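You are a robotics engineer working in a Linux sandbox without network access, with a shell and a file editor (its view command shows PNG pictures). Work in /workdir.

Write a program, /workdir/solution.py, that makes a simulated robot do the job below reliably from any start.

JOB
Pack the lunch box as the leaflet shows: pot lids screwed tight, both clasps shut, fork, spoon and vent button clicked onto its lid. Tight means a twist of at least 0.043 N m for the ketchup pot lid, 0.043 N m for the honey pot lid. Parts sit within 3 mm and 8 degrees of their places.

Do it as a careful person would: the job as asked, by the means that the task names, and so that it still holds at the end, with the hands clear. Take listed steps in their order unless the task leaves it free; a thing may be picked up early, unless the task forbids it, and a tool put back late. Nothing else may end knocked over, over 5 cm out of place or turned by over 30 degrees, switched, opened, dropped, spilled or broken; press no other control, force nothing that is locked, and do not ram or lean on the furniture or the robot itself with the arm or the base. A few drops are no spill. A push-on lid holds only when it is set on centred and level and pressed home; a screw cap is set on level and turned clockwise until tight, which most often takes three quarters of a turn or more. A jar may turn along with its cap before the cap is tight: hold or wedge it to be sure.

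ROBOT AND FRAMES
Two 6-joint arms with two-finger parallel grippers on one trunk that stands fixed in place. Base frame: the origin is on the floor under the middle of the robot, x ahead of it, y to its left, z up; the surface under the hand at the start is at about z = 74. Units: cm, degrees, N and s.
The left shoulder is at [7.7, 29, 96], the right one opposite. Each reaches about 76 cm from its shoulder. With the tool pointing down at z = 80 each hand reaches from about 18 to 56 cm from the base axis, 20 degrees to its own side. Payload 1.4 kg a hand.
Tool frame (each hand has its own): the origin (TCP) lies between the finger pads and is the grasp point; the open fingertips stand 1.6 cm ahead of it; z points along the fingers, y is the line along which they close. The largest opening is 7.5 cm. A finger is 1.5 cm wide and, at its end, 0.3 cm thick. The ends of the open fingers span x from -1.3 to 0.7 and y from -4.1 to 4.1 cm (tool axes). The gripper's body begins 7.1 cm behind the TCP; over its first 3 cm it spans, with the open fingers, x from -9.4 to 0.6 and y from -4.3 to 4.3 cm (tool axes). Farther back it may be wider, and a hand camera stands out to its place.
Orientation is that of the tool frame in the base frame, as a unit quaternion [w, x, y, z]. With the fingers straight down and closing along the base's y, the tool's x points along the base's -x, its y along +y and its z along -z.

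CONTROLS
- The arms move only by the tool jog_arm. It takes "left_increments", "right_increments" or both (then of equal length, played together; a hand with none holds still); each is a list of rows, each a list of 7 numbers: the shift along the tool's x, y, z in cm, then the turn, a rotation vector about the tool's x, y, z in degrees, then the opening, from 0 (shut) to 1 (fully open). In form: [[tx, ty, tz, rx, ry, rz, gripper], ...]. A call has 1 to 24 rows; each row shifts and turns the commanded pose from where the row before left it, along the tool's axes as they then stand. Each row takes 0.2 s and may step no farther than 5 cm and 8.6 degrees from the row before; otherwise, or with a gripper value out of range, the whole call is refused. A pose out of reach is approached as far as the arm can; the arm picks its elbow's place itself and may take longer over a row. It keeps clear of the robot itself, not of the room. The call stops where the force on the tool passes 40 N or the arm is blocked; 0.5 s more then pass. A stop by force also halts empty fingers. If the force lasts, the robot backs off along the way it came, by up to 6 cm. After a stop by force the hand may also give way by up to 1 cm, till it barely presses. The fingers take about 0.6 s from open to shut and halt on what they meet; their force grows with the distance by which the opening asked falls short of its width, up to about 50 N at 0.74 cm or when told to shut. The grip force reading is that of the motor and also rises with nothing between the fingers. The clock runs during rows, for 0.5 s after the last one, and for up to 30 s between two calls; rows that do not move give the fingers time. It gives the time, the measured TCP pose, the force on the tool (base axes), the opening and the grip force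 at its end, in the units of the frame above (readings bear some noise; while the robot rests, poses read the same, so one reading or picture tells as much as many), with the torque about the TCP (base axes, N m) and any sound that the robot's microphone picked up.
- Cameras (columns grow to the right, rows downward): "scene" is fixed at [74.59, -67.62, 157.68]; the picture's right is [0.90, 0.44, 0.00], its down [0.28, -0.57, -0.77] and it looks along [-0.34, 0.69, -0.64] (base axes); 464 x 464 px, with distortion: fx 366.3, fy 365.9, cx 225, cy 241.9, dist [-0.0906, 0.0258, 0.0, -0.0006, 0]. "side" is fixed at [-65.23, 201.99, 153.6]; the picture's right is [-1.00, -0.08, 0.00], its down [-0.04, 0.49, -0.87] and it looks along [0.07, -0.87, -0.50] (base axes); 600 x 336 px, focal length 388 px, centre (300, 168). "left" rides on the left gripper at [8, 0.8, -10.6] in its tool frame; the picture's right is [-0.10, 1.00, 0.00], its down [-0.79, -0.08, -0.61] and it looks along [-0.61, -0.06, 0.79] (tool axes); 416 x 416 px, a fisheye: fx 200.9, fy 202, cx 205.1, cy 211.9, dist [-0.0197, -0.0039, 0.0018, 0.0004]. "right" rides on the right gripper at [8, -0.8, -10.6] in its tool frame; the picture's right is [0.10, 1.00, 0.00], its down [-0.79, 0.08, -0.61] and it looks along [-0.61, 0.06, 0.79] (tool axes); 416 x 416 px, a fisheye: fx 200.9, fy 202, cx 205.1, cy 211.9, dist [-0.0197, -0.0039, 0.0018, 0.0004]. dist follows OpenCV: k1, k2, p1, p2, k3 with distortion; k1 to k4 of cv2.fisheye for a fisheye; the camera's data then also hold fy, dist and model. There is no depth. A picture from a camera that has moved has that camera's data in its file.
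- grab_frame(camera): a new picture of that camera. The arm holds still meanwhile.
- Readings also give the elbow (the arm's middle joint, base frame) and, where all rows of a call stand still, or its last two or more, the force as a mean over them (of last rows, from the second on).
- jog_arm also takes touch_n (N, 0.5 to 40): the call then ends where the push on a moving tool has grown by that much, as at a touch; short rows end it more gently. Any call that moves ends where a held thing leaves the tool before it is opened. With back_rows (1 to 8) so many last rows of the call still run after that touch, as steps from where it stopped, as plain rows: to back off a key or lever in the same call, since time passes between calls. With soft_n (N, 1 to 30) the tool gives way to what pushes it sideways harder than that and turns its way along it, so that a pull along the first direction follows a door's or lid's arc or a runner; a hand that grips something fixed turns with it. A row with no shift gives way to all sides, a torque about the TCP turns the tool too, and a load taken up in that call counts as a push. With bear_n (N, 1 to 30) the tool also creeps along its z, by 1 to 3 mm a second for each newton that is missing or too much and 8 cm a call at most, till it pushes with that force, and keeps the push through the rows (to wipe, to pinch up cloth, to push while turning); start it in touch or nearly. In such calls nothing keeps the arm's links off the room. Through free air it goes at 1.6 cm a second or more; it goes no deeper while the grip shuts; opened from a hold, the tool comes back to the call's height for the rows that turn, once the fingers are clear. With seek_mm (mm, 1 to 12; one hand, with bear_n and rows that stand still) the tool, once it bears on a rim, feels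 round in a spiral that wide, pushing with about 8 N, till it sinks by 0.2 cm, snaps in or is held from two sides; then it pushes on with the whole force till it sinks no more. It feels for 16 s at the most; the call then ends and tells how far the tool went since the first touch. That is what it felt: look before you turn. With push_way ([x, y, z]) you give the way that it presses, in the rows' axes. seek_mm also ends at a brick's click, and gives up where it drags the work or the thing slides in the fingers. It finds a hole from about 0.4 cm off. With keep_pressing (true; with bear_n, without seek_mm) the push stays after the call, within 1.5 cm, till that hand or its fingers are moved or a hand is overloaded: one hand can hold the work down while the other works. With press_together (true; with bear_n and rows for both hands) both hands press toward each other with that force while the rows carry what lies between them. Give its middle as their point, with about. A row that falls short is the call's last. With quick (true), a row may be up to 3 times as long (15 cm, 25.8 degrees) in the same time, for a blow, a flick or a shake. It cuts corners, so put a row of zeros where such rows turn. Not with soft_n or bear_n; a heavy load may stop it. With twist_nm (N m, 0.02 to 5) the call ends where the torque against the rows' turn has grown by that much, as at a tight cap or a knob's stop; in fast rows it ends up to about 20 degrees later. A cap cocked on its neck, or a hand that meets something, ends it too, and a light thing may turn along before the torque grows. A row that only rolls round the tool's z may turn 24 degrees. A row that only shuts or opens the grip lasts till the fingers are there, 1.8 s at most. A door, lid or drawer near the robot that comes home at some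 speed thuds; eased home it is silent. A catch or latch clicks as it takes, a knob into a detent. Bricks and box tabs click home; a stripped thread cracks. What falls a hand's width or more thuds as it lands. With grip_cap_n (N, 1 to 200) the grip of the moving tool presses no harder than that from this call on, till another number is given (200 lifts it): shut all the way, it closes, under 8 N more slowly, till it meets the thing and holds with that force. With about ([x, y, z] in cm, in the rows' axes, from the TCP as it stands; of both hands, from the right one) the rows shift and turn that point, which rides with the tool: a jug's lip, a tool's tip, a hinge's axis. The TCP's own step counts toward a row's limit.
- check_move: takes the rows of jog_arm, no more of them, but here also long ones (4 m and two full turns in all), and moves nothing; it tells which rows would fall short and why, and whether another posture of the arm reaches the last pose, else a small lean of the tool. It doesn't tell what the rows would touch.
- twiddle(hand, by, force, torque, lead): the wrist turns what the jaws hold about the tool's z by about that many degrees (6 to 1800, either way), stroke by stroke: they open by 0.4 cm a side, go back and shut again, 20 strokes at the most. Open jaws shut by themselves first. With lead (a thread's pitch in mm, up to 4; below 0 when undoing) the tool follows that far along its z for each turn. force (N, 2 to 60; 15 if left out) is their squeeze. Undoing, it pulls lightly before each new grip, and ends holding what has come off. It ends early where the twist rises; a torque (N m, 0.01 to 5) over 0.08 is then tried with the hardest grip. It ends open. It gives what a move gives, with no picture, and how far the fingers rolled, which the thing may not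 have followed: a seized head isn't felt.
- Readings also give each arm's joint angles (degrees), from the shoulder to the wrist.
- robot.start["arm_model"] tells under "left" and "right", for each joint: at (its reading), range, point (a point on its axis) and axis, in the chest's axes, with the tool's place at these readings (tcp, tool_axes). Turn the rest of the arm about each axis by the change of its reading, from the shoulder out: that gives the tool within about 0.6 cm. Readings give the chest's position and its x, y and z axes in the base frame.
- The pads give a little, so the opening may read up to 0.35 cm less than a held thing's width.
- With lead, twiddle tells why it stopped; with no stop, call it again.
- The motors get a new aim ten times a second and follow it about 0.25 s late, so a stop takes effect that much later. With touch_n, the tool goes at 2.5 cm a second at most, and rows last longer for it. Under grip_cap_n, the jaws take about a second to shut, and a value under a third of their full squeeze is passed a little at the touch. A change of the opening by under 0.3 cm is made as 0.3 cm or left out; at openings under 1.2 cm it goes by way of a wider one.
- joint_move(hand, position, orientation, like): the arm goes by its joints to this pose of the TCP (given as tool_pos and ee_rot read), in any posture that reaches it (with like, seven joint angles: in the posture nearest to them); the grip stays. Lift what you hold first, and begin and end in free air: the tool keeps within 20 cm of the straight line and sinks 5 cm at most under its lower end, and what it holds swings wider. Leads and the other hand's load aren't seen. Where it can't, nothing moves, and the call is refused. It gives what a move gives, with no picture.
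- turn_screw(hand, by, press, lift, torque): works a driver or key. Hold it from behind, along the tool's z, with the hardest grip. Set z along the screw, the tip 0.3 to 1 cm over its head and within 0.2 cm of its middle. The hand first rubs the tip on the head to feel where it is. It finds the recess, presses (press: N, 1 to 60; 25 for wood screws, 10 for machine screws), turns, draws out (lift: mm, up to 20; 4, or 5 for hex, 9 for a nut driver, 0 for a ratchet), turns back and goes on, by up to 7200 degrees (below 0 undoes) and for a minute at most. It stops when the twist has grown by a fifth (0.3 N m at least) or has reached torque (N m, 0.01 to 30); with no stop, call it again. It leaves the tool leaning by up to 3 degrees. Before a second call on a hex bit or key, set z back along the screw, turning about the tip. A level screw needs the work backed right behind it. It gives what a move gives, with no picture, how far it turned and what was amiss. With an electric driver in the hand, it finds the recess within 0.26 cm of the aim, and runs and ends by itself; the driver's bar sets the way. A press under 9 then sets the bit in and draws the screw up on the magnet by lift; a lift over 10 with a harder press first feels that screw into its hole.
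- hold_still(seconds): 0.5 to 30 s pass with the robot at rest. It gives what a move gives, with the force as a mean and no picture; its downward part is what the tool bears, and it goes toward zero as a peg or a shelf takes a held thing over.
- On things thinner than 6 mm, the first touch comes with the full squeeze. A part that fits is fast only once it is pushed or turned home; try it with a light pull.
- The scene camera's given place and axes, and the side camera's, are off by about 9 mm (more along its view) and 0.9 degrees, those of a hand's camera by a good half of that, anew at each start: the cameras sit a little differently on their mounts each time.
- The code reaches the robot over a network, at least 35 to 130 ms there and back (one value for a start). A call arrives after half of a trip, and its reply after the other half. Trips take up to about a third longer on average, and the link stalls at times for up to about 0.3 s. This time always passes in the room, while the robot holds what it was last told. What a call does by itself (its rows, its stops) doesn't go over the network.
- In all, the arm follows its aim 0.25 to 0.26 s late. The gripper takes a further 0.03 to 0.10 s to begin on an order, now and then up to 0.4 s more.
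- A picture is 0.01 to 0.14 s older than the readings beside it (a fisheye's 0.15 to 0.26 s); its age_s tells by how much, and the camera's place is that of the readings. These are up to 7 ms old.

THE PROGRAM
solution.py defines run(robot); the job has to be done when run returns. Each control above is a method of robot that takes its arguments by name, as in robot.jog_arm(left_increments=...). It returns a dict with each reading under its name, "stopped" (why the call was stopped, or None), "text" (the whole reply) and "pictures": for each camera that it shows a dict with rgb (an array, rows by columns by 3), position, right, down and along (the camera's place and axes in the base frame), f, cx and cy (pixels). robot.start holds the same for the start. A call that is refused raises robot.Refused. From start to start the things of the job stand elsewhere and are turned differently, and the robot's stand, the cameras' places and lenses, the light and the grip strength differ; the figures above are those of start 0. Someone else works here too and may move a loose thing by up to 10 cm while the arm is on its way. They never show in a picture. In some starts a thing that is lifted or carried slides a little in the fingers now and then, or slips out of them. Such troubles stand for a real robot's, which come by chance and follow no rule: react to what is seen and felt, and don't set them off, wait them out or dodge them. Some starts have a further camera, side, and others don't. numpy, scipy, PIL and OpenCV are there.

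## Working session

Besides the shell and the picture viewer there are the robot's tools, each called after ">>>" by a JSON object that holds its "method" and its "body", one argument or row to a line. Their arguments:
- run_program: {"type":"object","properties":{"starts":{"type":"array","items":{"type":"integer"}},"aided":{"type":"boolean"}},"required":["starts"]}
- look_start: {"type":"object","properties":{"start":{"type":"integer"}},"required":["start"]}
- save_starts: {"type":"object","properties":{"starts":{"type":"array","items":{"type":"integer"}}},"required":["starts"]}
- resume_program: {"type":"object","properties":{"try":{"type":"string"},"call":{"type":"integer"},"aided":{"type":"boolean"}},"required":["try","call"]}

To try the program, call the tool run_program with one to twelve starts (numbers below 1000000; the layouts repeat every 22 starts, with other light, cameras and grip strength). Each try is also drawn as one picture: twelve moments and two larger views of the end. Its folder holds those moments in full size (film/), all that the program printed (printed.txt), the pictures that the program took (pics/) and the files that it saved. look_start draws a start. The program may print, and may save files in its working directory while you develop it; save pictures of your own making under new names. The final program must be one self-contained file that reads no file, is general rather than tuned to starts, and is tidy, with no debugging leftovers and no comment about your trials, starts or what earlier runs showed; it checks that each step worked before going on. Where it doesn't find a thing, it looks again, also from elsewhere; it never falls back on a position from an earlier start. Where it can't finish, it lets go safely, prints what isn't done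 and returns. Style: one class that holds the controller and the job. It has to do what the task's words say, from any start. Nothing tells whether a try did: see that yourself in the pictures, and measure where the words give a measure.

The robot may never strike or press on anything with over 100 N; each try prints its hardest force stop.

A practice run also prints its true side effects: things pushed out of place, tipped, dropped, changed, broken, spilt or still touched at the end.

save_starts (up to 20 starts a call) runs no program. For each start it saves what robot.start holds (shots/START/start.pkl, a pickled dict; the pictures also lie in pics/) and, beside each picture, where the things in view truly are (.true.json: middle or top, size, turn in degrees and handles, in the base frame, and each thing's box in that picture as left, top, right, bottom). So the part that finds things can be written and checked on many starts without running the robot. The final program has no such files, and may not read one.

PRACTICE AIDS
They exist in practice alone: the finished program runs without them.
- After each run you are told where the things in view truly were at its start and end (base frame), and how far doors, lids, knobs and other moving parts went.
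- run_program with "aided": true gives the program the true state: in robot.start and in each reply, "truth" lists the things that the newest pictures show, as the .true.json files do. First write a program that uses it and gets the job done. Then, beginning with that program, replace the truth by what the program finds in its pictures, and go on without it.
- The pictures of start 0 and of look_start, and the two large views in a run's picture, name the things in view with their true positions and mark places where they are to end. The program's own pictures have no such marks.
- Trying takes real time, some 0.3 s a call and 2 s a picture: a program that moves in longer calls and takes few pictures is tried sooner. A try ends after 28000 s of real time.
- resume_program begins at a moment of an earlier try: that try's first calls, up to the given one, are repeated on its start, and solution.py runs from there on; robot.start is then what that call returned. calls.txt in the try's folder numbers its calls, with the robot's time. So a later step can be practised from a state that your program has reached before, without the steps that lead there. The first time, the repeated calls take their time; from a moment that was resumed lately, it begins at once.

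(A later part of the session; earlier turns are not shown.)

```bash
cd /workdir && cat src/k_steps.py src/l_job.py
```

```text
    # ------------------------------------------------------------ the steps of the job

    def bring_box(self):
        """Clears the way and slides the box to where both hands reach it well."""
        goal = self.workplace()
        self.note("GOAL", goal[:2, 3], heading(goal))
        if np.allclose(goal, self.box.T):
            self.station = goal
            return
        for part, spot in self.parking(goal):
            if spot.cost == np.inf:
                raise RuntimeError(f"there is no place for the {part.name}")
            self.set_aside(part, spot)
        plan = self.pick(self.box, self.effort("box", goal, self.room("box", goal, self.things(self.box))))
        if any(self.in_the_way(part, goal[None])[0] for part in self.loose()):
            raise RuntimeError("the box's way is no longer clear")
        arm, end = plan.arm, goal @ inv(self.box.in_hand)
        self.go(arm, moved(self.tool(arm), 0.5 * Z), moved(end, 0.5 * Z), end, pace=1.0)
        self.release(arm, 1.5)
        self.box.T = pose((*self.box.T[:2, 3], MAT), heading(self.box.T) * Z)
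        self.rise(arm, MAT + 9)
        self.loosen_box(1.0, 4)
        self.seen_box(self.look(arm))
        self.note("box at", gap(self.box.T, goal))
        self.station = self.box.T

    def fetch(self, step):
        """Takes up the part for a step, by way of a free place if no one hand can do it all."""
        part, spot, _ = self.choose(step)
        part.step, room = step, self.seat_room(step)
        if spot:
            self.set_aside(part, spot)
        plan = self.pick(part, self.seating(step, self.box.T, room))
        self.lift(plan.arm)
        plan.room = room[plan.grip, plan.put]
        plan.efforts = self.effort(step.name, self.box.T @ step.place, room)[plan.side, plan.grip]
        return plan

    def pack(self, step):
        """Puts a step's part in its place, and takes it up again for as long as it is seen to sit badly."""
        while True:
            part, _, cost = self.choose(step)
            if part.packed is not None and (part.fault < 1 or part.puts > 3 or step.on and part.puts or cost > 30):
                break
            if not self.lid_on and (self.station is None or norm(gap(self.box.T, self.station)[:2]) > 3 or cost > 30):
                self.bring_box()
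                save(self, "box")
            self.put(step)
        self.steps.pop(0)
        if part.fault > 1.4:
            self.doubtful.append(step.name)
        if step.way == "cover":
            self.lid_on = [solid(carry(step.place, body.points), body.colour) for body in [LID_PLATE] + LID_BODIES[1:]]

    def put(self, step):
        """Brings a step's part to its place, lets go and looks how it sits."""
        plan = self.fetch(step)
        arm, part = plan.arm, plan.arm.held
        place = step.place @ holds(step.name).turns[plan.put]
        aim = place.copy()
        if step.on:
            aim[:2, 3] += (self.named(step.on)[0].packed - place)[:2, 3] * (1 if step.way == "screw" else 0.5)
        getattr(self, step.way)(arm, moved(aim, step.drop * Z), plan)
        if arm.held:
            self.note("put", self.astray(arm, aim), arm.q[2], plan.room)
            self.release(arm, plan.room)
        part.packed, part.puts = aim, part.puts + 1
        self.rise(arm, MAT + max(7.5, place[2, 3] + 5))
        part.fault = self.fault(part, place, self.inspect(part, self.look(arm), self.look_across(arm, part)))

    def fault(self, part, place, support):
        """How badly a packed part is seen to sit; below 1 if it is well in its place."""
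        kind, way = KINDS[part.name], part.step.way
        point = pose(kind.size[2] * (1 if way == "slot" else 0.5) * Z)
        miss = gap(part.packed @ point, place @ point)
        if way == "slot":  # the ribs hold it exactly, if it is between them at all
            fault = max(abs(miss[0]) / 0.5, abs(miss[2]) / 0.6, abs(miss[5]) / 4, (1 - support) / 0.4)
            part.packed = place if fault < 1 else part.packed
        else:
            fault = max(norm(miss[:2]) / 0.22, abs(miss[2]) / 0.33, norm(miss[3:5]) / (1.1 if way == "cover" else 6),
                        abs(miss[5]) / 5 * (kind.period > 0), (1 - support) / 0.6)
        self.note("END", part.name, fault, miss, *true_local(self, part.name))
        return fault

    def look_across(self, arm, part):
        """A picture of a part just put down, with the hand swung a quarter turn about it."""
        T = moved(self.tool(arm), Z)
        T = turned(T, carry(inv(T), self.where(part)[:3, 3]), -np.copysign(80, arm.q[5] * SIDE[arm.hand]))
        return self.look_from(arm, self.within_reach(arm, T, 40))

    def bring(self, arm, place):
        """Carries the held part to over its place; gives the tool pose that puts it there."""
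        for _ in range(3):
            expected = self.box.T @ place @ inv(arm.held.in_hand)
            self.travel(arm, moved(expected, max(7 - place[2, 3], 2.8) * Z))
            goal = self.sighted(arm, place, 0.12)
            if norm(gap(goal, expected)[:2]) < 1.2:
                break
        return goal

    def aligned(self, arm, place, goal, height):
        """Lines the held part up over its place, at the height where it begins to enter; gives the goal anew."""
        foot = arm.held.in_hand[:3, 3]
        self.poise(arm, moved(goal, height * Z), foot, 0.06, 0.55)
        if self.above(arm, goal, foot) < height:
            self.sink(arm, moved(goal, (height + 0.4) * Z), foot)
        if arm.held.name == "box lid":  # held square, it would hide the box
            self.trim(arm, self.askew(arm, moved(goal, height * Z), 32), foot, 0.2)
        goal = self.sighted(arm, place, 0.03)
        self.trim(arm, moved(goal, height * Z), arm.held.in_hand[:3, 3], 0.035)
        self.note("aligned", self.astray(arm, place))
        return goal

    @staticmethod
    def askew(arm, T, angle):
        """Tool pose T turned about the held part, the way that eases the wrist."""
        return turned(T, arm.held.in_hand[:3, 3], -np.copysign(angle, arm.q[5] * SIDE[arm.hand]))

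    def lay(self, arm, place, plan):
        """Stands the part down and lets go; shifts it for as long as it is then seen beside its place."""
        part, goal = arm.held, self.bring(arm, place)
        if part.step.on:  # the fingers go no deeper than planned and barely open, or they would wedge in the cup
            goal[2, 3], plan.room = (self.seen @ place @ holds(part.name).grips[plan.grip])[2, 3] + 0.1, 0
        foot = part.in_hand[:3, 3]
        self.poise(arm, goal, foot, 0.06, by=[moved(goal, max(6 - place[2, 3], 1.5) * Z)])
        self.sink(arm, goal, foot, 4, 0.22)
        for _ in range(0 if part.step.drop else 3):
            self.note("laid", self.astray(arm, place))
            self.release(arm, plan.room)
            part.packed = place
            self.inspect(part, self.look(arm))
            miss = gap(part.packed, place)
            self.note("lies", miss, *true_local(self, part.name))
            if norm(miss[:2]) < 0.15 and abs(miss[5]) < 3.5:
                return
            part.in_hand = inv(self.tool(arm)) @ self.seen @ part.packed
            self.clutch(arm, part)
            part.T, part.packed, arm.held = self.where(part), None, part
            goal, foot = self.seen @ place @ inv(part.in_hand), part.in_hand[:3, 3]
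            self.sink(arm, moved(goal, 0.5 * Z), foot, 3)
            self.trim(arm, goal, foot, 0.04)
            self.sink(arm, goal, foot, 4, 0.22)

    def slot(self, arm, place, plan):
        """A divider is as long as the box is wide, so it passes the rim askew and is turned square over the ribs."""
        goal = self.bring(arm, place)
        for shift in DITHER:
            foot = arm.held.in_hand[:3, 3]
            self.poise(arm, moved(goal, RIB_TOP * Z), foot, 0.12, 1.6)
            askew = self.askew(arm, moved(goal, (RIB_TOP + 0.5) * Z), 22)
            self.trim(arm, askew, foot, 0.08)
            self.note("askew", self.astray(arm, place))
            if self.sink(arm, askew, foot) < 0.25:
                self.note("under rim", self.astray(arm, place))
                self.trim(arm, moved(goal, RIB_TOP * Z), foot, 0.07)
                goal, foot = self.sighted(arm, place, 0.03), arm.held.in_hand[:3, 3]
                aim = moved(goal, self.seen[:3, 0] * shift[0])
                self.trim(arm, moved(aim, RIB_TOP * Z), foot, 0.035)
                self.note("aligned", self.astray(arm, place))
                if abs(self.astray(arm, place)[5]) < 1.2 and self.sink(arm, moved(aim, (RIB_TOP - 0.6) * Z), foot, 3) < 0.3:
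                    self.note("rib", self.astray(arm, place))
                    self.go(arm, moved(goal, -0.1 * Z), pace=0.7)
                    return
            self.note("stuck", self.astray(arm, place))
            self.go(arm, moved(self.tool(arm), 2.0 * Z), pace=0.7)
            goal = self.sighted(arm, place, 0.12)
        raise LookupError("the divider does not go into its place")

    def insert(self, arm, place, goal, height, rim):
        """Lowers the held part into its seat; while it stays up on a rim, lifts it and aims a little differently."""
        for shift in DITHER:
            goal = moved(self.aligned(arm, moved(place, shift), goal, height), -self.seen[:3, :3] @ shift)
            foot = arm.held.in_hand[:3, 3]
            self.sink(arm, moved(goal, self.seen[:3, :3] @ shift - 0.05 * Z), foot, 4)
            self.note("sunk", self.astray(arm, place))
            if self.above(arm, goal, foot) < rim:
                return goal
            self.go(arm, moved(self.tool(arm), 1.0 * Z), pace=0.6, rest=0)
        raise LookupError(f"the {arm.held.name} does not go into its place")

    def seat(self, arm, place, plan):
        goal = self.bring(arm, place)
        self.go(arm, moved(goal, 5.5 * Z), pace=1.3, rest=0)
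        self.insert(arm, place, goal, 0.55, 0.3)

    def screw(self, arm, place, plan):
        """Turns the lid on stroke by stroke, bearing down so that the pot holds still, until the twist has risen."""
        self.insert(arm, moved(place, THREAD * Z), self.bring(arm, moved(place, THREAD * Z)), 0.8, 0.4)
        lid, foot = arm.held, arm.held.in_hand[:3, 3]
        free = np.roll(plan.efforts < plan.efforts[plan.put] + 3, -plan.put)
        behind, ahead = (TURN_STEP * int(np.cumprod(run[:6]).sum()) for run in (free[1:], free[:0:-1]))
        start, wound, twists = 0, 0, []
        while wound < 1100 and (wound < 540 or min(twists[-2:]) < np.mean(sorted(twists)[:2]) + 0.05):
            centre = moved(self.seen @ place, THREAD * (1 - 0.7 * min(wound / 300, 1)) * Z)
            if wound:
                self.grip(arm, KINDS[lid.name].width + 0.6)
                self.send((arm, self.led(arm, self.arc(arm, centre, -ahead, start))), rest=1)
                self.note("back", self.astray(arm, place))
                self.clutch(arm, lid)
            path = self.arc(arm, centre, start, -ahead)
            aims = self.led(arm, path[:1] * 2 + path)
            self.send((arm, [aim + self.strain(arm, aim, -min(7 + 8 * k, 15) * Z, foot) for k, aim in enumerate(aims)]))
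            wound += start + ahead
            twists.append(self.reply[arm.hand + "_torque"][2])
            self.note("stroke", wound, self.astray(arm, place), arm.width, arm.force, twists[-1])
            self.send((arm, np.linspace(arm.aim, aims[-1], 3)[1:]), rest=0)
            start = min(behind, 120 - ahead)

    def arc(self, arm, centre, start, end):
        """Joint angles that turn the held part about its upright axis."""
        path = [self.joints(arm, centre @ pose(turn=angle * Z) @ inv(arm.held.in_hand))
                for angle in np.linspace(start, end, int(abs(end - start) / 6.5) + 2)]
        if any(q is None for q in path):
            raise RuntimeError("a place is out of reach")
        return path

    def press_home(self, arm, force):
        """Pushes down harder and harder, up to a force, and eases off."""
        q = arm.q.copy()
        if not self.push(arm, [*np.linspace(4, force, 7), force, force], TIP * Z):
            self.note("press", gap(self.tool(arm), true_tool(arm.hand, q, arm.way, self.errors(arm))), arm.force)
            self.push(arm, (force / 2, 0, 0), TIP * Z, q)

    def cover(self, arm, place, plan):
        """The lid hides the box under it, so the box is first sighted with the lid held to one side."""
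        aside = -11 * self.box.T[:3, 1] * np.sign(self.box.T[0, 1])
        self.travel(arm, moved(self.box.T @ place @ inv(arm.held.in_hand), aside + 2.6 * Z))
        goal = self.sighted(arm, place, 0.12)
        self.go(arm, moved(goal, 2.2 * Z), pace=2, rest=0)
        self.insert(arm, place, goal, 0.7, 0.3)
        self.press_home(arm, 22)

    def click(self, arm, place, plan):
        goal = self.bring(arm, place)
        for _ in range(3):
            goal = self.insert(arm, place, goal, 0.75, 0.38)
            self.press_home(arm, 29)
            if self.above(arm, goal, arm.held.in_hand[:3, 3]) < 0.25:
                return

    # ------------------------------------------------------------ the clasps

    def clasp_end(self, arm):
        return int(np.sign(self.box.T[1, 0])) * SIDE[arm.hand]

    def at_clasp(self, arm, axes, radius, angle):
        """The tool pose with the shut fingers' tip at a radius and an angle about the hinge of the arm's clasp."""
        tip = carry(self.box.T @ clasp_frame(self.clasp_end(arm), angle), radius * X)
        return pose(tip - axes @ (TIP * Z), axes)

    def clasp_axes(self, arm):
        """The easiest way for the hand to lean so that its fingers point at the clasp from outside."""
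        def awkward(yaw, roll, pitch):
            axes = rot((wrapped(heading(self.box.T) + 90, 180) + yaw) * Z) @ rot(-roll * SIDE[arm.hand] * X) \
                @ tool_axes(0, pitch)
            joints = [self.joints(arm, self.at_clasp(arm, axes, *at), 6) for at in ((4.5, -15), (2.4, 85), (7, 50))]
            if any(q is None for q in joints):
                return np.inf, axes
            return (max(65 - min(q[2] for q in joints), 0) / 15) ** 2 + (yaw / 20) ** 2 + (pitch / 20) ** 2 \
                + ((roll - 58) / 12) ** 2, axes
        cost, axes = min((awkward(yaw, roll, pitch) for yaw in (-20, -10, 0, 10, 20) for roll in (46, 52, 58)
                          for pitch in (0, 10, 20, 30)), key=lambda way: way[0])
        if cost == np.inf:
            raise RuntimeError("a clasp is out of reach")
        return axes

    def swing(self, leans, places, pace):
        """Takes the fingertips of both hands through the same places about their clasps' hinges."""
        return self.send(*[self.route(arm, [self.at_clasp(arm, axes, *at) for at in places], pace)
                           for arm, axes in zip(self.arms, leans)], grip_cap_n=10)

    def clasp_angle(self, view, end):
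        """How far a clasp is raised, by a picture."""
        view = Record(**{**vars(view), "blockers": own_body(view) + [(body, self.box.T) for body in [BOX_SHELL] + self.lid_on]})
        return max(np.linspace(CLASP_OPEN, CLASP_SHUT, 13), key=lambda angle: rating(
            fit([(view, clasp(end, angle))], self.box.T, (0.08, 0.08, 0.05, 0.1, 0.1, 0.2), (3, 2))))

    def shut_clasps(self):
        """Swings both clasps up and pushes them home against each other, so that the box stays put."""
        leans, clicks = [self.clasp_axes(arm) for arm in self.arms], self.clicks
        for arm, axes in zip(self.arms, leans):
            arm.opening, arm.home = 0, False
            self.travel(arm, self.at_clasp(arm, axes, 7, 50))
            self.seen_box(self.look(arm))
        self.swing(leans, [(4.6, 0), (4.2, -18)], 1.5)
        for arm, axes in zip(self.arms, leans):
            self.note("under", gap(self.tool(arm), self.at_clasp(arm, axes, 4.2, -18)), arm.q)
        self.swing(leans, [(2.5, -27)] + [(2.35, angle) for angle in range(-10, 80, 17)], 0.7)
        for force in (4, 8, 12, 16, 20, 24, 28, 31):
            stopped = self.send(*[(arm, [self.bearing(
                arm, self.joints(arm, self.at_clasp(arm, axes, 2.3, 81)),
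                force * (-self.clasp_end(arm) * self.box.T[:3, 0] - 0.2 * Z), TIP * Z)]) for arm, axes in zip(self.arms, leans)])
            if stopped or self.clicks >= clicks + 2:
                break
        for arm, axes in zip(self.arms, leans):
            self.note("shove", force, gap(self.tool(arm), self.at_clasp(arm, axes, 2.3, 81)), arm.force)
        self.send(*[(arm, np.linspace(arm.aim, arm.q, 4)[1:]) for arm in self.arms], rest=0)
        self.swing(leans, [(4.5, 50), (7, 50)], 1.5)
        self.clasps = {1: CLASP_SHUT, -1: CLASP_SHUT}
        self.loosen_box(0.6, 3)
        for arm in self.arms:
            view = self.look(arm)
            self.seen_box(view)
            self.clasps[self.clasp_end(arm)] = self.clasp_angle(view, self.clasp_end(arm))
            self.note("shut", view.support, self.clasps, self.clicks - clicks, view=view)
        if self.clicks >= clicks + 2:
            self.clasps = {1: CLASP_SHUT, -1: CLASP_SHUT}
        if min(self.clasps.values()) < CLASP_SHUT:
            raise LookupError("a clasp is still open")
    # ------------------------------------------------------------ the job

    def let_go(self):
        """Puts back whatever is held, and takes both hands clear."""
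        for arm in self.arms:
            if arm.held is self.box:
                self.release(arm, 1.5)
            elif arm.held:
                self.lift(arm)
                self.set_down(arm, arm.held.T)
            else:
                self.grip(arm, min(arm.width + 0.8, WIDEST))
            if self.lowest(arm, self.tool(arm)) < MAT + 8:
                self.rise(arm, MAT + 9)
        for arm in self.arms:
            arm.opening = WIDEST
            self.retire(arm)

    def attempt(self, task, *arguments):
        """Does a task, starting afresh after each mishap; tells whether it got done.

        A LookupError means that a thing is not where it is thought to be, which calls for a look round.
        """
        lost = False
        for count in range(6):
            try:
                if count:
                    self.let_go()
                if self.parts and (lost or count > 1):
                    self.look_again()
                task(*arguments)
                return True
            except (LookupError, RuntimeError, self.robot.Refused) as trouble:
                print(f"Trying again: {trouble}.")
                self.note("TROUBLE", trouble, where(trouble))
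                lost = isinstance(trouble, LookupError)
        return False

    def run(self):
        working = self.attempt(self.survey)
        save(self, "survey")
        self.resume(working)

    def resume(self, working):
        while working and self.steps:
            if self.lid_on and min(self.clasps.values()) < CLASP_SHUT:
                working = self.attempt(self.shut_clasps)
            else:
                working = self.attempt(self.pack, self.steps[0])
            save(self, self.steps[0].name if self.steps else "end")
        self.attempt(self.let_go)
        left = [step.name for step in self.steps] + ["clasps"] * int(min(self.clasps.values()) < CLASP_SHUT)
        if self.doubtful:
            print("May not sit exactly in place:", ", ".join(self.doubtful))
        print("Not done: " + ", ".join(left) if left else "The lunch box is packed.")
```

```bash
cd /workdir && cat src/j_handle.py
```

```text
    # ------------------------------------------------------------ handling the parts

    def among(self, view, part):
        """The view with all that may hide the part as its blockers."""
        near = self.where(part)[:3, 3] if part is not view.arm.held else view.tool[:3, 3]
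        blockers = own_body(view)
        for name, T in self.things(part, view.arm.held):
            away = beside(name, carry(inv(T), near))
            if name == "box":
                blockers += [(body, T) for body in BOX_WALLS + BOX_RIBS + self.box_bodies()[1:]]
            elif away < 12 and not (name.endswith("cup") and away < 0):
                blockers += [(body, T) for body in KINDS[name].bodies]
        return Record(**{**vars(view), "blockers": blockers})

    def lowest(self, arm, T):
        points = gripper_points(0.0)
        if arm.held:
            points = np.concatenate([points, carry(arm.held.in_hand, sole(arm.held.name))])
        return carry(T, points)[:, 2].min()

    def travel(self, arm, T):
        """Takes the tool to T, no higher than it must to clear what lies on the way."""
        here = self.tool(arm)
        way = np.linspace(here[:3, 3], T[:3, 3], 16)
        width = 7 + (KINDS[arm.held.name].size[0] / 2 if arm.held else 0)
        top = max([MAT] + [place[2, 3] + KINDS[name].size[2] for name, place in self.things(arm.held)
                           if beside(name, carry(inv(place), way)).min() < width])
        rises = [top + 2.0 - self.lowest(arm, end) for end in (here, T)]
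        poses = [self.within_reach(arm, moved(end, rise * Z)) for end, rise in zip((here, T), rises) if rise > 0.4]
        self.glide(arm, *poses, self.within_reach(arm, T), pace=3.0 if arm.held else 4.5)

    def look_from(self, arm, T):
        """A picture from pose T, or from as much farther ahead as the camera needs to see past the robot's body."""
        T = moved(T, max(ROBOT_FRONT - carry(T, CAMERA_AT)[0], 0) * X)
        if norm(gap(T, self.tool(arm))) > 0.5:
            self.travel(arm, T)
        return self.look(arm)

    def locate(self, part, view):
        """Finds a lying part anew from close by."""
        if part.packed is not None:
            return self.inspect(part, view)
        if spacing(part.name, part.T, [("box", self.box.T)]) < 8:
            self.sight_box(view)
        views = [self.among(view, part)]
        found = self.fit_lying(part.name, part.T, views, (16, 12, 8, 5, 3))
        if found.support < 0.8:
            found = max([found] + [self.fit_lying(part.name, moved(part.T, rot(angle * Z) @ X), views, (10, 7, 5, 3))
                                   for angle in range(0, 360, 60)], key=rating)
        self.note("locate", part.name, gap(found.T, part.T), lean(found.T), found.support, found.miss, view=view, part=(part.name, found.T))
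        if found.support < 0.5:
            raise LookupError(f"the {part.name} is not where it was")
        part.T = found.T

    def inspect(self, part, *views):
        """Finds anew how a part lies in or on the box; its height and lean show only in two views."""
        sights = []
        for view in views:
            self.seen = self.seen_box(view)
            into_box, view = inv(self.seen), self.among(view, part)
            view.T, view.blockers = into_box @ view.T, [(body, into_box @ T) for body, T in view.blockers]
            sights.append((view, KINDS[part.name].bodies))
        spread = (0.5, 0.5, 0.3, 3, 3, 5) if len(views) > 1 else (0.5, 0.5, 0.06, 0.5, 0.5, 5)
        found = fit(sights, part.packed, spread, (10, 7, 5, 3, 2, 2), bloom=BLOOM)
        for view in views: self.note("inspect", part.name, gap(found.T, part.packed), found.support, found.miss, view.support, view=view, part=(part.name, self.box.T @ found.T))
        if found.support < 0.35:
            part.T, part.packed = self.where(part), None
            raise LookupError(f"the {part.name} is not in its place")
        part.packed = found.T
        return found.support

    def seen_box(self, view):
        """The box's pose as seen from a view, looking farther and farther from where it stood."""
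        before = self.doubt.copy()
        for shift in (1.2, 11, 0):
            box = self.sight_box(view)
            if box is not None:
                return box
            self.note("nobox", view.support, view=view)
            self.loosen_box(shift, 3 + shift)
        self.doubt = before
        raise LookupError("the box is not where it was")

    def measure(self, arm, view, slide, twist=1.5):
        """Finds how the held part sits in the fingers: about as it did, or else where it has slid to."""
        part, view = arm.held, self.among(view, arm.held)
        axes, before = np.kron(np.eye(2), view.tool[:3, :3]), view.tool @ arm.held.in_hand
        leeway = np.array([slide, 0.05 * twist, slide, twist, slide * (40 if KINDS[part.name].period else 8), twist])
        spread, sights = axes @ np.diag(leeway ** 2) @ axes.T, [(view, squashed(part.name, arm.width))]

        def best(starts, spread, reaches):
            return max((fit(sights, start, spread, reaches, before, BLOOM) for start in starts), key=rating)
        found = best([before], spread, (16, 12, 8, 5, 3, 2, 2) if twist > 2 else (8, 5, 3, 2, 2))
        change = gap(found.T, before)
        plain = norm(change[:3]) > 0.2 + slide or found.support < 0.45
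        if plain or found.support < 0.8 or np.abs(axes.T @ change / leeway).max() > 1.8:
            slid = best([moved(before, -drop * Z) for drop in (0, 0.6, 1.2)],
                        spread + np.diag(np.square([0.1, 0.1, 0.6, 3, 3, 1])), (12, 8, 5, 3, 2, 2))
            self.note("slid?", gap(inv(view.tool) @ slid.T, part.in_hand), rating(slid), rating(found))
            found = slid if rating(slid) > rating(found) + (-0.03 if plain else 0.1) else found
        self.note("measure", part.name, gap(inv(view.tool) @ found.T, part.in_hand), found.support, found.miss,
                  view=view, part=(part.name, found.T))
        if found.support < 0.33:
            raise LookupError(f"the {part.name} does not sit well in the fingers")
        part.in_hand = inv(view.tool) @ found.T

    def permitted(self, part, plan):
        """Whether the robot lets the hand take a part as planned; notes it if not."""
        goal = self.where(part) @ holds(part.name).tools[plan.grip, plan.take]
        if berth(goal) < 4 and self.too_near(plan.arm, [moved(goal, HOVER * Z), goal, moved(goal, (-0.6, 0, -0.2))]):
            self.note("refused", part.name, berth(goal))
            part.refused.append((plan.side, plan.grip, plan.take))
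            return False
        return True

    def allowed_plan(self, part, putting):
        """The easiest plan whose hold the robot allows."""
        for _ in range(80):
            plan = self.plan(part, putting)
            if plan.cost == np.inf:
                break
            if self.permitted(part, plan):
                return plan
        raise RuntimeError(f"the {part.name} is out of reach")

    def approach(self, part, putting):
        """Plans how to take a part and looks at it from over there, until plan and picture agree."""
        ways = holds(part.name)
        for _ in range(4):
            plan, before = self.allowed_plan(part, putting), self.where(part)
            self.note("PLAN", part.name, plan.arm.hand, plan.cost, 180 - lean(ways.grips[plan.grip]), plan.room)
            self.use(plan.arm)
            plan.arm.opening = min(ways.spans[plan.grip] + 0.2 + 1.1 * plan.room, WIDEST)
            view = self.look_from(plan.arm, moved(before @ ways.tools[plan.grip, plan.take], HOVER * Z))
            if part is self.box:
                self.seen_box(view)
            else:
                self.locate(part, view)
            effort, room = self.taking(part)
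            if norm(gap(self.where(part), before)[:3]) < 2 and room[plan.grip, plan.take] > 0.5 * plan.room \
                    and effort[plan.side, plan.grip, plan.take] < np.inf and self.permitted(part, plan):
                break
        return plan

    def pick(self, part, putting):
        """Takes a part in the way that best suits where it is to go; gives the plan."""
        kind, ways, plan = KINDS[part.name], holds(part.name), self.approach(part, putting)
        arm, T = plan.arm, self.where(part)
        T, grip = T @ ways.turns[plan.take], ways.grips[plan.grip]
        goal = T @ grip
        above = moved(goal, max(kind.size[2] - kind.tips + 0.7, 2) * Z)
        across = [moved(goal, HOVER * Z)] if norm(gap(goal, self.tool(arm))[:2]) > 2 else []
        self.poise(arm, goal, TIP * Z, 0.15, 0.35, by=across + [above])
        if self.sink(arm, moved(goal, 0.05 * Z), TIP * Z) > 0.3 and self.sink(arm, goal, TIP * Z, 3) > 0.45:
            part.refused.append((plan.side, plan.grip, plan.take))
            raise LookupError(f"the fingers do not get down beside the {part.name}")
        self.note("down", gap(self.tool(arm), goal))
        self.clutch(arm, part)
        self.note("picked", gap(self.tool(arm), goal), arm.width, self.reply[arm.hand + "_grasp_force"])
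        span = ways.spans[plan.grip]
        if not max(0.7 * kind.width - 0.3, 0.12) < arm.width < span + 0.7 or self.reply[arm.hand + "_grasp_force"] < 0.35:
            raise LookupError(f"the fingers missed the {part.name}")
        part.in_hand = nudged(inv(grip), gap(inv(self.tool(arm)) @ T, inv(grip)) * (1, 0, 1, 0, 1, 0))
        if ways.skews[plan.grip]:  # the fingers turn it toward square as they close
            turn = ways.skews[plan.grip] * (1 - ramp(arm.width, kind.width, span))
            pivot = pose(carry(grip, TIP * Z))
            part.in_hand = part.in_hand @ pivot @ pose(turn=turn * Z) @ inv(pivot)
        width = min(arm.width, kind.width)
        part.T, part.packed, part.fault, part.refused, arm.held = T, None, np.inf, [], part
        part.narrowest = max(0.45 * width, width - 0.7)
        return plan

    def lift(self, arm, height=4.0):
        self.go(arm, self.within_reach(arm, moved(self.tool(arm), height * Z)), pace=1.8, rest=0)

    def sighted(self, arm, place, slide):
        """The tool pose that brings the held part to a place in the box, by a new picture of both."""
        view = self.look(arm)
        self.seen = self.seen_box(view)
        self.measure(arm, view, slide)
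        return self.seen @ place @ inv(arm.held.in_hand)

    def astray(self, arm, place):
        """How far the held part is from a place in the box."""
        return gap(inv(self.seen) @ self.tool(arm) @ arm.held.in_hand, place)

    def push(self, arm, forces, point, q=None):
        """Pushes down with these forces in turn, one to a row."""
        q = arm.q.copy() if q is None else q
        return self.send((arm, [self.bearing(arm, q, -force * Z, point) for force in forces]), rest=0)

    def release(self, arm, room):
        """Opens the fingers as far as there is room."""
        part = arm.held
        part.T, arm.held = self.tool(arm) @ part.in_hand, None
        self.grip(arm, max(KINDS[part.name].width + 0.25 + min(room, 1.0), 1.25))

    def rise(self, arm, height):
        """Draws the fingers out along their length, and then up until their tips are at a height."""
        out = self.within_reach(arm, self.tool(arm) @ pose(-1.8 * Z))
        self.go(arm, out, self.within_reach(arm, moved(out, max(height - self.lowest(arm, out), 0.5) * Z)), pace=1.5,
                grip_cap_n=200)

    def set_aside(self, part, spot):
        plan = self.pick(part, spot.effort)
        self.lift(plan.arm)
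        self.set_down(plan.arm, spot.T @ holds(part.name).turns[plan.put], 1.5 if holds(part.name).square[plan.grip] else 6)
        self.locate(part, self.look_from(plan.arm, self.tool(plan.arm)))

    def set_down(self, arm, T, twist=0.0):
        """Stands the held part at T; given how far it may be twisted in the fingers, looks at it first."""
        part = arm.held
        self.travel(arm, moved(T @ inv(part.in_hand), 2.5 * Z))
        if twist:
            self.measure(arm, self.look(arm), 0.15, twist)
        goal = T @ inv(part.in_hand)
        self.poise(arm, goal, part.in_hand[:3, 3], 0.3 if twist else 0.05, 0.3)
        self.sink(arm, moved(goal, -0.1 * Z), part.in_hand[:3, 3])
        self.release(arm, 1.0)
        self.rise(arm, MAT + 5)
```

```bash
cd /workdir && cat src/d_control.py src/e_see.py src/f_views.py
```

```text
class LunchPacker:
    """Drives both arms by what their cameras show, and packs the box step by step."""

    def __init__(self, robot):
        self.robot = robot
        self.arms = [Record(hand=hand, slots=slice(30 * i, 30 * i + 30), mount=nominal_mount(hand), q=None,
                            way=np.zeros(6), play=JOINT_PLAY.copy(), moves=0, opening=WIDEST, held=None,
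                            gains=np.ones(3), home=True)
                     for i, hand in enumerate(SIDE)]
        self.state = np.r_[ERRORS_MEAN.ravel(), ERRORS_MEAN.ravel()]
        self.doubt = np.diag(np.r_[ERRORS_SPREAD.ravel(), ERRORS_SPREAD.ravel(), np.ones(6)] ** 2)
        self.box, self.parts, self.mat = thing("box", None), [], None
        self.clicks, self.clasps, self.lid_on = 0, {1: CLASP_OPEN, -1: CLASP_OPEN}, []
        self.steps, self.doubtful, self.station, self.surveys, self.sweeps = list(STEPS), [], None, 0, 0
        self.read(robot.start)
        for arm in self.arms:
            arm.aim = arm.q.copy()

    # ------------------------------------------------------------ moving

    def read(self, reply):
        self.reply = reply
        self.clicks += reply["text"].lower().count("click")
        for arm in self.arms:
            w, *xyz = reply[arm.hand + "_ee_rot"]
            T = pose(reply[arm.hand + "_tool_pos"], Rotation.from_quat([*xyz, w]).as_matrix())
            q = np.delete(reply[arm.hand + "_joint angles"], 2)
            J = jacobian(arm.hand, q) / READING_NOISE[:, None]
            q += np.linalg.solve(J.T @ J + np.eye(6) / 0.035 ** 2, J.T @ (gap(T, forward(arm.hand, q)) / READING_NOISE))
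            if arm.q is not None:
                arm.way = np.clip(arm.way + (q - arm.q) / 0.2, -1, 1)
            arm.q, arm.width = q, reply[arm.hand + "_width"]
            arm.force = np.array(reply.get(arm.hand + "_mean force", reply[arm.hand + "_wrist_force"]))

    def errors(self, arm):
        return self.state[arm.slots].reshape(5, 6)

    def tool(self, arm):
        """The true pose of the tool, as far as it is known."""
        return true_tool(arm.hand, arm.q, arm.way, self.errors(arm))

    def joints(self, arm, T, margin=0.0):
        """The joint readings for a true tool pose; None where it is out of reach."""
        q = true_joints(arm.hand, T, self.errors(arm))
        return q if q is not None and allowed(q, margin) else None

    @staticmethod
    def rows(arm, aims):
        """The rows that take the arm's command through these joint angles."""
        rows = []
        for aim in np.clip(np.reshape(aims, (-1, 6)), JOINT_LOW - 3, JOINT_HIGH + 1):
            step = gap(forward(arm.hand, aim), forward(arm.hand, arm.aim))
            count = int(max(norm(step[:3]) / 4.6, norm(step[3:]) / 8.0)) + 1
            poses = [forward(arm.hand, q) for q in np.linspace(arm.aim, aim, count + 1)]
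            rows += map(increment, poses, poses[1:])
            arm.aim = aim
        return rows

    def send(self, *moves, rest=2, alarms=4, **options):
        """Plays (arm, joint aims) pairs together; tells whether the robot stopped early.

        Where the robot reports that the held thing has left, the fingers are shut anew to feel whether it has.
        """
        plans = [(arm, self.rows(arm, aims)) for arm, aims in moves]
        count = max(len(rows) for _, rows in plans) + rest
        for first in range(0, count, 24):
            self.read(self.robot.jog_arm(**options, **{
                arm.hand + "_increments": [row + [float(np.clip(arm.opening / WIDEST, 0, 1))]
                                           for row in (rows + [[0.0] * 6] * count)[first:min(first + 24, count)]]
                for arm, rows in plans}))
            stopped = self.reply["stopped"] or "out of reach" in self.reply["text"]
            for arm, aims in moves:
                if stopped:
                    arm.aim, arm.moves = arm.q.copy(), 0
                if arm.held and not arm.opening and arm.width < arm.held.narrowest:
                    self.lose(arm)
                if "left the tool" in str(stopped) and alarms:
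                    self.send((arm, []), rest=5, alarms=0)
                    ahead = aims[np.argmin(norm(np.subtract(aims, arm.q))):] if len(aims) else []
                    return self.send((arm, ahead), rest=rest, alarms=alarms - 1, **options)
            if stopped:
                return True
        return False

    def too_near(self, arm, poses):
        """Whether the robot would hold the hand back from its own body on the way through these true poses."""
        poses = [forward(arm.hand, arm.aim)] + [forward(arm.hand, rough_joints(arm.hand, T, self.errors(arm))) for T in poses]
        rows = [row + [arm.opening / WIDEST] for row in map(increment, poses, poses[1:])]
        return "robot's body" in self.robot.check_move(**{arm.hand + "_increments": rows})["text"]

    def lose(self, arm):
        part, arm.held = arm.held, None
        if part is not self.box:
            part.T = self.tool(arm) @ part.in_hand
        raise LookupError(f"the {part.name} has slipped out of the fingers")

    def led(self, arm, path):
        """Joint aims that run ahead of the path by what the joints' friction holds back."""
        aims, last, lead = [], arm.q, np.clip(arm.aim - arm.q, -arm.play, arm.play)
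        slack, way = self.errors(arm)[2], arm.way
        for q in path:
            change = q - slack * way - last
            moves = np.abs(change) > 0.08
            way = np.where(moves, np.sign(change), way)
            lead = np.where(moves, way * arm.play, lead)
            last = np.where(moves, q - slack * way, last)
            aims.append(last + lead)
        arm.expected = last
        return aims

    def line(self, arm, start, end, pace):
        """Joint angles along a straight line of the tool, easing off at both ends."""
        first, last = (true_joints(arm.hand, T, self.errors(arm)) for T in (start, end))
        if last is None:
            raise RuntimeError("a place is out of reach")
        first = arm.q if first is None else first
        speeds = np.full(6, min(3 * pace, 7))
        speeds[2] = min(speeds[2], 0.13 * (min(first[2], last[2]) - 12))  # a straight elbow is hard to steer
        count = int(max(norm(end[:3, 3] - start[:3, 3]) / pace, np.abs((last - first) / speeds).max())) + 1
        count += count // 3
        path = []
        for k in range(1, count + 1):
            part = k / count - 0.25 * np.sin(2 * np.pi * k / count) / np.pi
            blend = first + (last - first) * part
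            T = true_tool(arm.hand, blend, 0, self.errors(arm))
            T[:3, 3] = start[:3, 3] + (end[:3, 3] - start[:3, 3]) * part
            q = self.joints(arm, T)
            path.append(blend if q is None else q)
        return path

    def route(self, arm, poses, pace):
        path, start = [], self.tool(arm)
        for end in poses:
            path += self.line(arm, start, end, pace)
            start = end
        return arm, self.led(arm, path)

    def go(self, arm, *poses, pace=3.0, **options):
        """Moves the tool through true poses, `pace` cm to a row."""
        return self.send(self.route(arm, poses, pace), **options)

    def glide(self, arm, *poses, pace=4.5):
        """Moves through free air, and learns from where the arm comes to rest how it trails its command."""
        start = arm.q.copy()
        if self.go(arm, *poses, pace=pace, rest=2 if self.joints(arm, poses[-1])[2] > 50 else 4):
            self.send((arm, []), rest=5)
            if self.go(arm, *poses[-2:], pace=1.5) and norm(gap(self.tool(arm), poses[-1])[:3]) > 2:
                raise LookupError("something is in the hand's way")
        miss = np.clip(arm.q - arm.expected, -1.5, 1.5)
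        arm.moves += 1
        arm.aim = arm.aim + miss / min(arm.moves, 6)
        if arm.moves > 3:
            far = np.abs(arm.q - start) > 3
            arm.play = np.clip(arm.play - 0.1 * miss * arm.way * far, 0.5 * JOINT_PLAY, 1.8 * JOINT_PLAY)

    def nudge(self, arm, change):
        """Turns joints by small angles, taking up their friction; the others are eased so that they stay put."""
        start, way, lead = arm.q.copy(), np.sign(change), arm.aim - arm.q
        ahead = np.maximum(0.85 * np.abs(change), 0.1) + np.clip(lead * way, 0.5 * arm.play, 2.5 * arm.play + 0.5)
        self.send((arm, [arm.q + np.where(way, way * ahead, np.clip(lead, -0.4 * arm.play, 0.4 * arm.play))]), rest=1)
        went = np.sign(arm.q - start) * (np.abs(arm.q - start) > 0.15)  # such joints stand just behind their aims
        arm.aim = arm.aim + 0.4 * np.abs(went) * (arm.q + went * arm.play - arm.aim)

    def shortfall(self, arm, goal, point):
        """How the shoulder and the wrist have to turn to bring a point of the tool where the goal has it."""
        tool = self.tool(arm)
        J = shifted_origin(tool[:3, :3] @ point) @ jacobian(arm.hand, arm.q)
        miss = gap(goal @ pose(point), tool @ pose(point))
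        change = np.zeros(6)
        change[[1, 3, 4, 5]] = np.linalg.solve(J[np.ix_([0, 1, 2, 5], [1, 3, 4, 5])], miss[[0, 1, 2, 5]])
        return change, J

    def poise(self, arm, goal, point, tolerance, height=0.45, by=()):
        """Stands the tool just over its goal, so that the shoulder alone can bring it down there.

        A single joint keeps to its arc whatever the friction does, and the wrist trims most finely.
        """
        q = self.joints(arm, goal)
        if q is None:
            raise RuntimeError("a place is out of reach")
        q[1] += height / jacobian(arm.hand, q)[2, 1]
        self.go(arm, *by, true_tool(arm.hand, q, 0, self.errors(arm)), pace=1.3, rest=1)
        self.trim(arm, goal, point, tolerance)

    def trim(self, arm, goal, point, tolerance):
        for count in range(10):
            change, J = self.shortfall(arm, goal, point)
            change[:3] = 0
            change[np.abs(change) * (norm(J[:3].T) + 0.12 * np.abs(J[5])) < tolerance] = 0
            if count and not change.any():
                break
            self.nudge(arm, change)

    def sink(self, arm, goal, point, tries=2, give=np.inf):
        """Brings the tool down by the shoulder, until the joints beyond it give way by that many degrees;
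        tells how far over the goal it stays."""
        start = arm.q.copy()
        for _ in range(tries):
            change, J = self.shortfall(arm, goal, point)
            if -0.2 < -change[1] * J[2, 1] < 0.07 or np.abs(arm.q - start)[2:5].max() > give:
                break
            self.nudge(arm, change * (0, 1, 0, 0, 0, 0))
        return self.above(arm, goal, point)

    def above(self, arm, goal, point):
        return (carry(self.tool(arm), point) - carry(goal, point))[2]

    @staticmethod
    def strain(arm, q, force, point):
        """How far the aims have to lie beyond joint angles q to push with a force at a point of the tool."""
        J = shifted_origin(forward(arm.hand, q)[:3, :3] @ point) @ jacobian(arm.hand, q)
        return np.degrees(J[:3].T @ force) / 100 / STIFFNESS

    def bearing(self, arm, q, force, point):
        """The joint aims with which the arm, standing at q, pushes so in spite of its friction."""
        extra = self.strain(arm, q, force, point)
        return q + extra + np.clip(extra, -arm.play, arm.play)

    def grip(self, arm, opening, rest=2, **options):
        """Eases the joints and moves the fingers."""
        arm.opening = opening
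        return self.send((arm, [arm.q]), rest=rest, **options)

    def clutch(self, arm, part):
        """Shuts the fingers on a part, as gently as it needs, and waits until they bear on it and it gives no more."""
        squeeze = KINDS[part.name].squeeze
        for _ in range(4):
            before = arm.width
            self.grip(arm, 0, 4, grip_cap_n=squeeze)
            if self.reply[arm.hand + "_grasp_force"] > 0.35 * squeeze and (squeeze > 10 or arm.width > before - 0.08):
                return
    # ------------------------------------------------------------ seeing

    def look(self, arm):
        picture = self.robot.grab_frame(camera=arm.hand)["pictures"][arm.hand]
        view = make_view(picture, np.eye(4), arm.gains)
        view.held = arm.held and (arm.held.name, arm.held.in_hand)
        view.arm, view.q, view.way, view.width = arm, arm.q.copy(), arm.way.copy(), arm.width
        return self.placed(view)

    def placed(self, view):
        """Gives a view its camera's pose, by the present calibration."""
        view.tool = true_tool(view.arm.hand, view.q, view.way, self.errors(view.arm))
        view.T = view.tool @ view.arm.mount
        view.blockers = own_body(view)
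        if view.held:
            view.blockers += [(body, view.tool @ view.held[1]) for body in KINDS[view.held[0]].bodies]
        return view

    def fit_mount(self, arm, views):
        """Finds how the camera sits on the hand from where it sees the fingers."""
        built = nominal_mount(arm.hand)
        lever = shifted_origin(-built[:3, 3])
        sights = [(Record(**{**vars(view), "T": built, "blockers": []}), gripper(round(view.width, 1)))
                  for view in views]
        found = fit(sights, np.eye(4), lever @ np.diag(MOUNT_SPREAD ** 2) @ lever.T, (16, 10, 6, 4, 3, 2, 2))
        arm.mount = inv(found.T) @ built
        return found

    def box_doubt(self, view):
        """How the unknowns shift the box in a view, and how far off it may therefore be seen."""
        lever = shifted_origin(self.box.T[:3, 3] - view.tool[:3, 3])
        slope = np.zeros((6, len(self.doubt)))
        slope[:, view.arm.slots] = -lever @ error_slopes(view.arm.hand, view.q, view.way)
        slope[:, -6:] = np.eye(6)
        return slope, slope @ self.doubt @ slope.T + lever @ np.diag(POSE_NOISE ** 2) @ lever.T

    def learn(self, view, found):
        """Lets a fit of the box improve both the arm's calibration and the box's pose."""
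        slope, spread = self.box_doubt(view)
        gain = self.doubt @ slope.T @ np.linalg.inv(spread)
        step = gain @ gap(found.T, self.box.T)
        self.doubt -= gain @ (spread - found.cov) @ gain.T
        self.state += step[:-6]
        self.box.T = nudged(self.box.T, step[-6:])
    def over(self, arm, point, turn=0.0, pitch=0.0):
        """Tool axes above a point, turned and pitched from the way the arm reaches out to it."""
        return tool_axes(np.degrees(np.arctan2(point[1] - 30 * SIDE[arm.hand], point[0] - 6)) + turn, pitch)

    def within_reach(self, arm, T, elbow=26):
        """T, drawn back toward the shoulder as far as the arm needs."""
        inward = unit(np.r_[(6, 30 * SIDE[arm.hand]) - T[:2, 3], 0])
        for back in np.arange(0, 40, 1.0):
            q = self.joints(arm, moved(T, back * inward), 2)
            if q is not None and q[2] > elbow:
                return moved(T, back * inward)
        raise RuntimeError("a place is out of reach")

    def vantage(self, arm, point, distance, turn=0.0, pitch=10.0):
        """A tool pose from which the camera sees the point clear of the fingers."""
        axes = self.over(arm, point, turn, pitch)
        return self.within_reach(arm, pose(point - axes @ (CAMERA_AT + distance * unit(Z - 0.25 * X)), axes), 45)

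    def home(self, arm):
        return pose((25, 38 * SIDE[arm.hand], 99), tool_axes(0, 0))

    def retire(self, arm):
        if not arm.home:
            self.travel(arm, self.home(arm))
            arm.home = True

    def use(self, arm):
        """Clears the table of the other arm."""
        self.retire(self.arms[arm is self.arms[0]])
        arm.home = False
```

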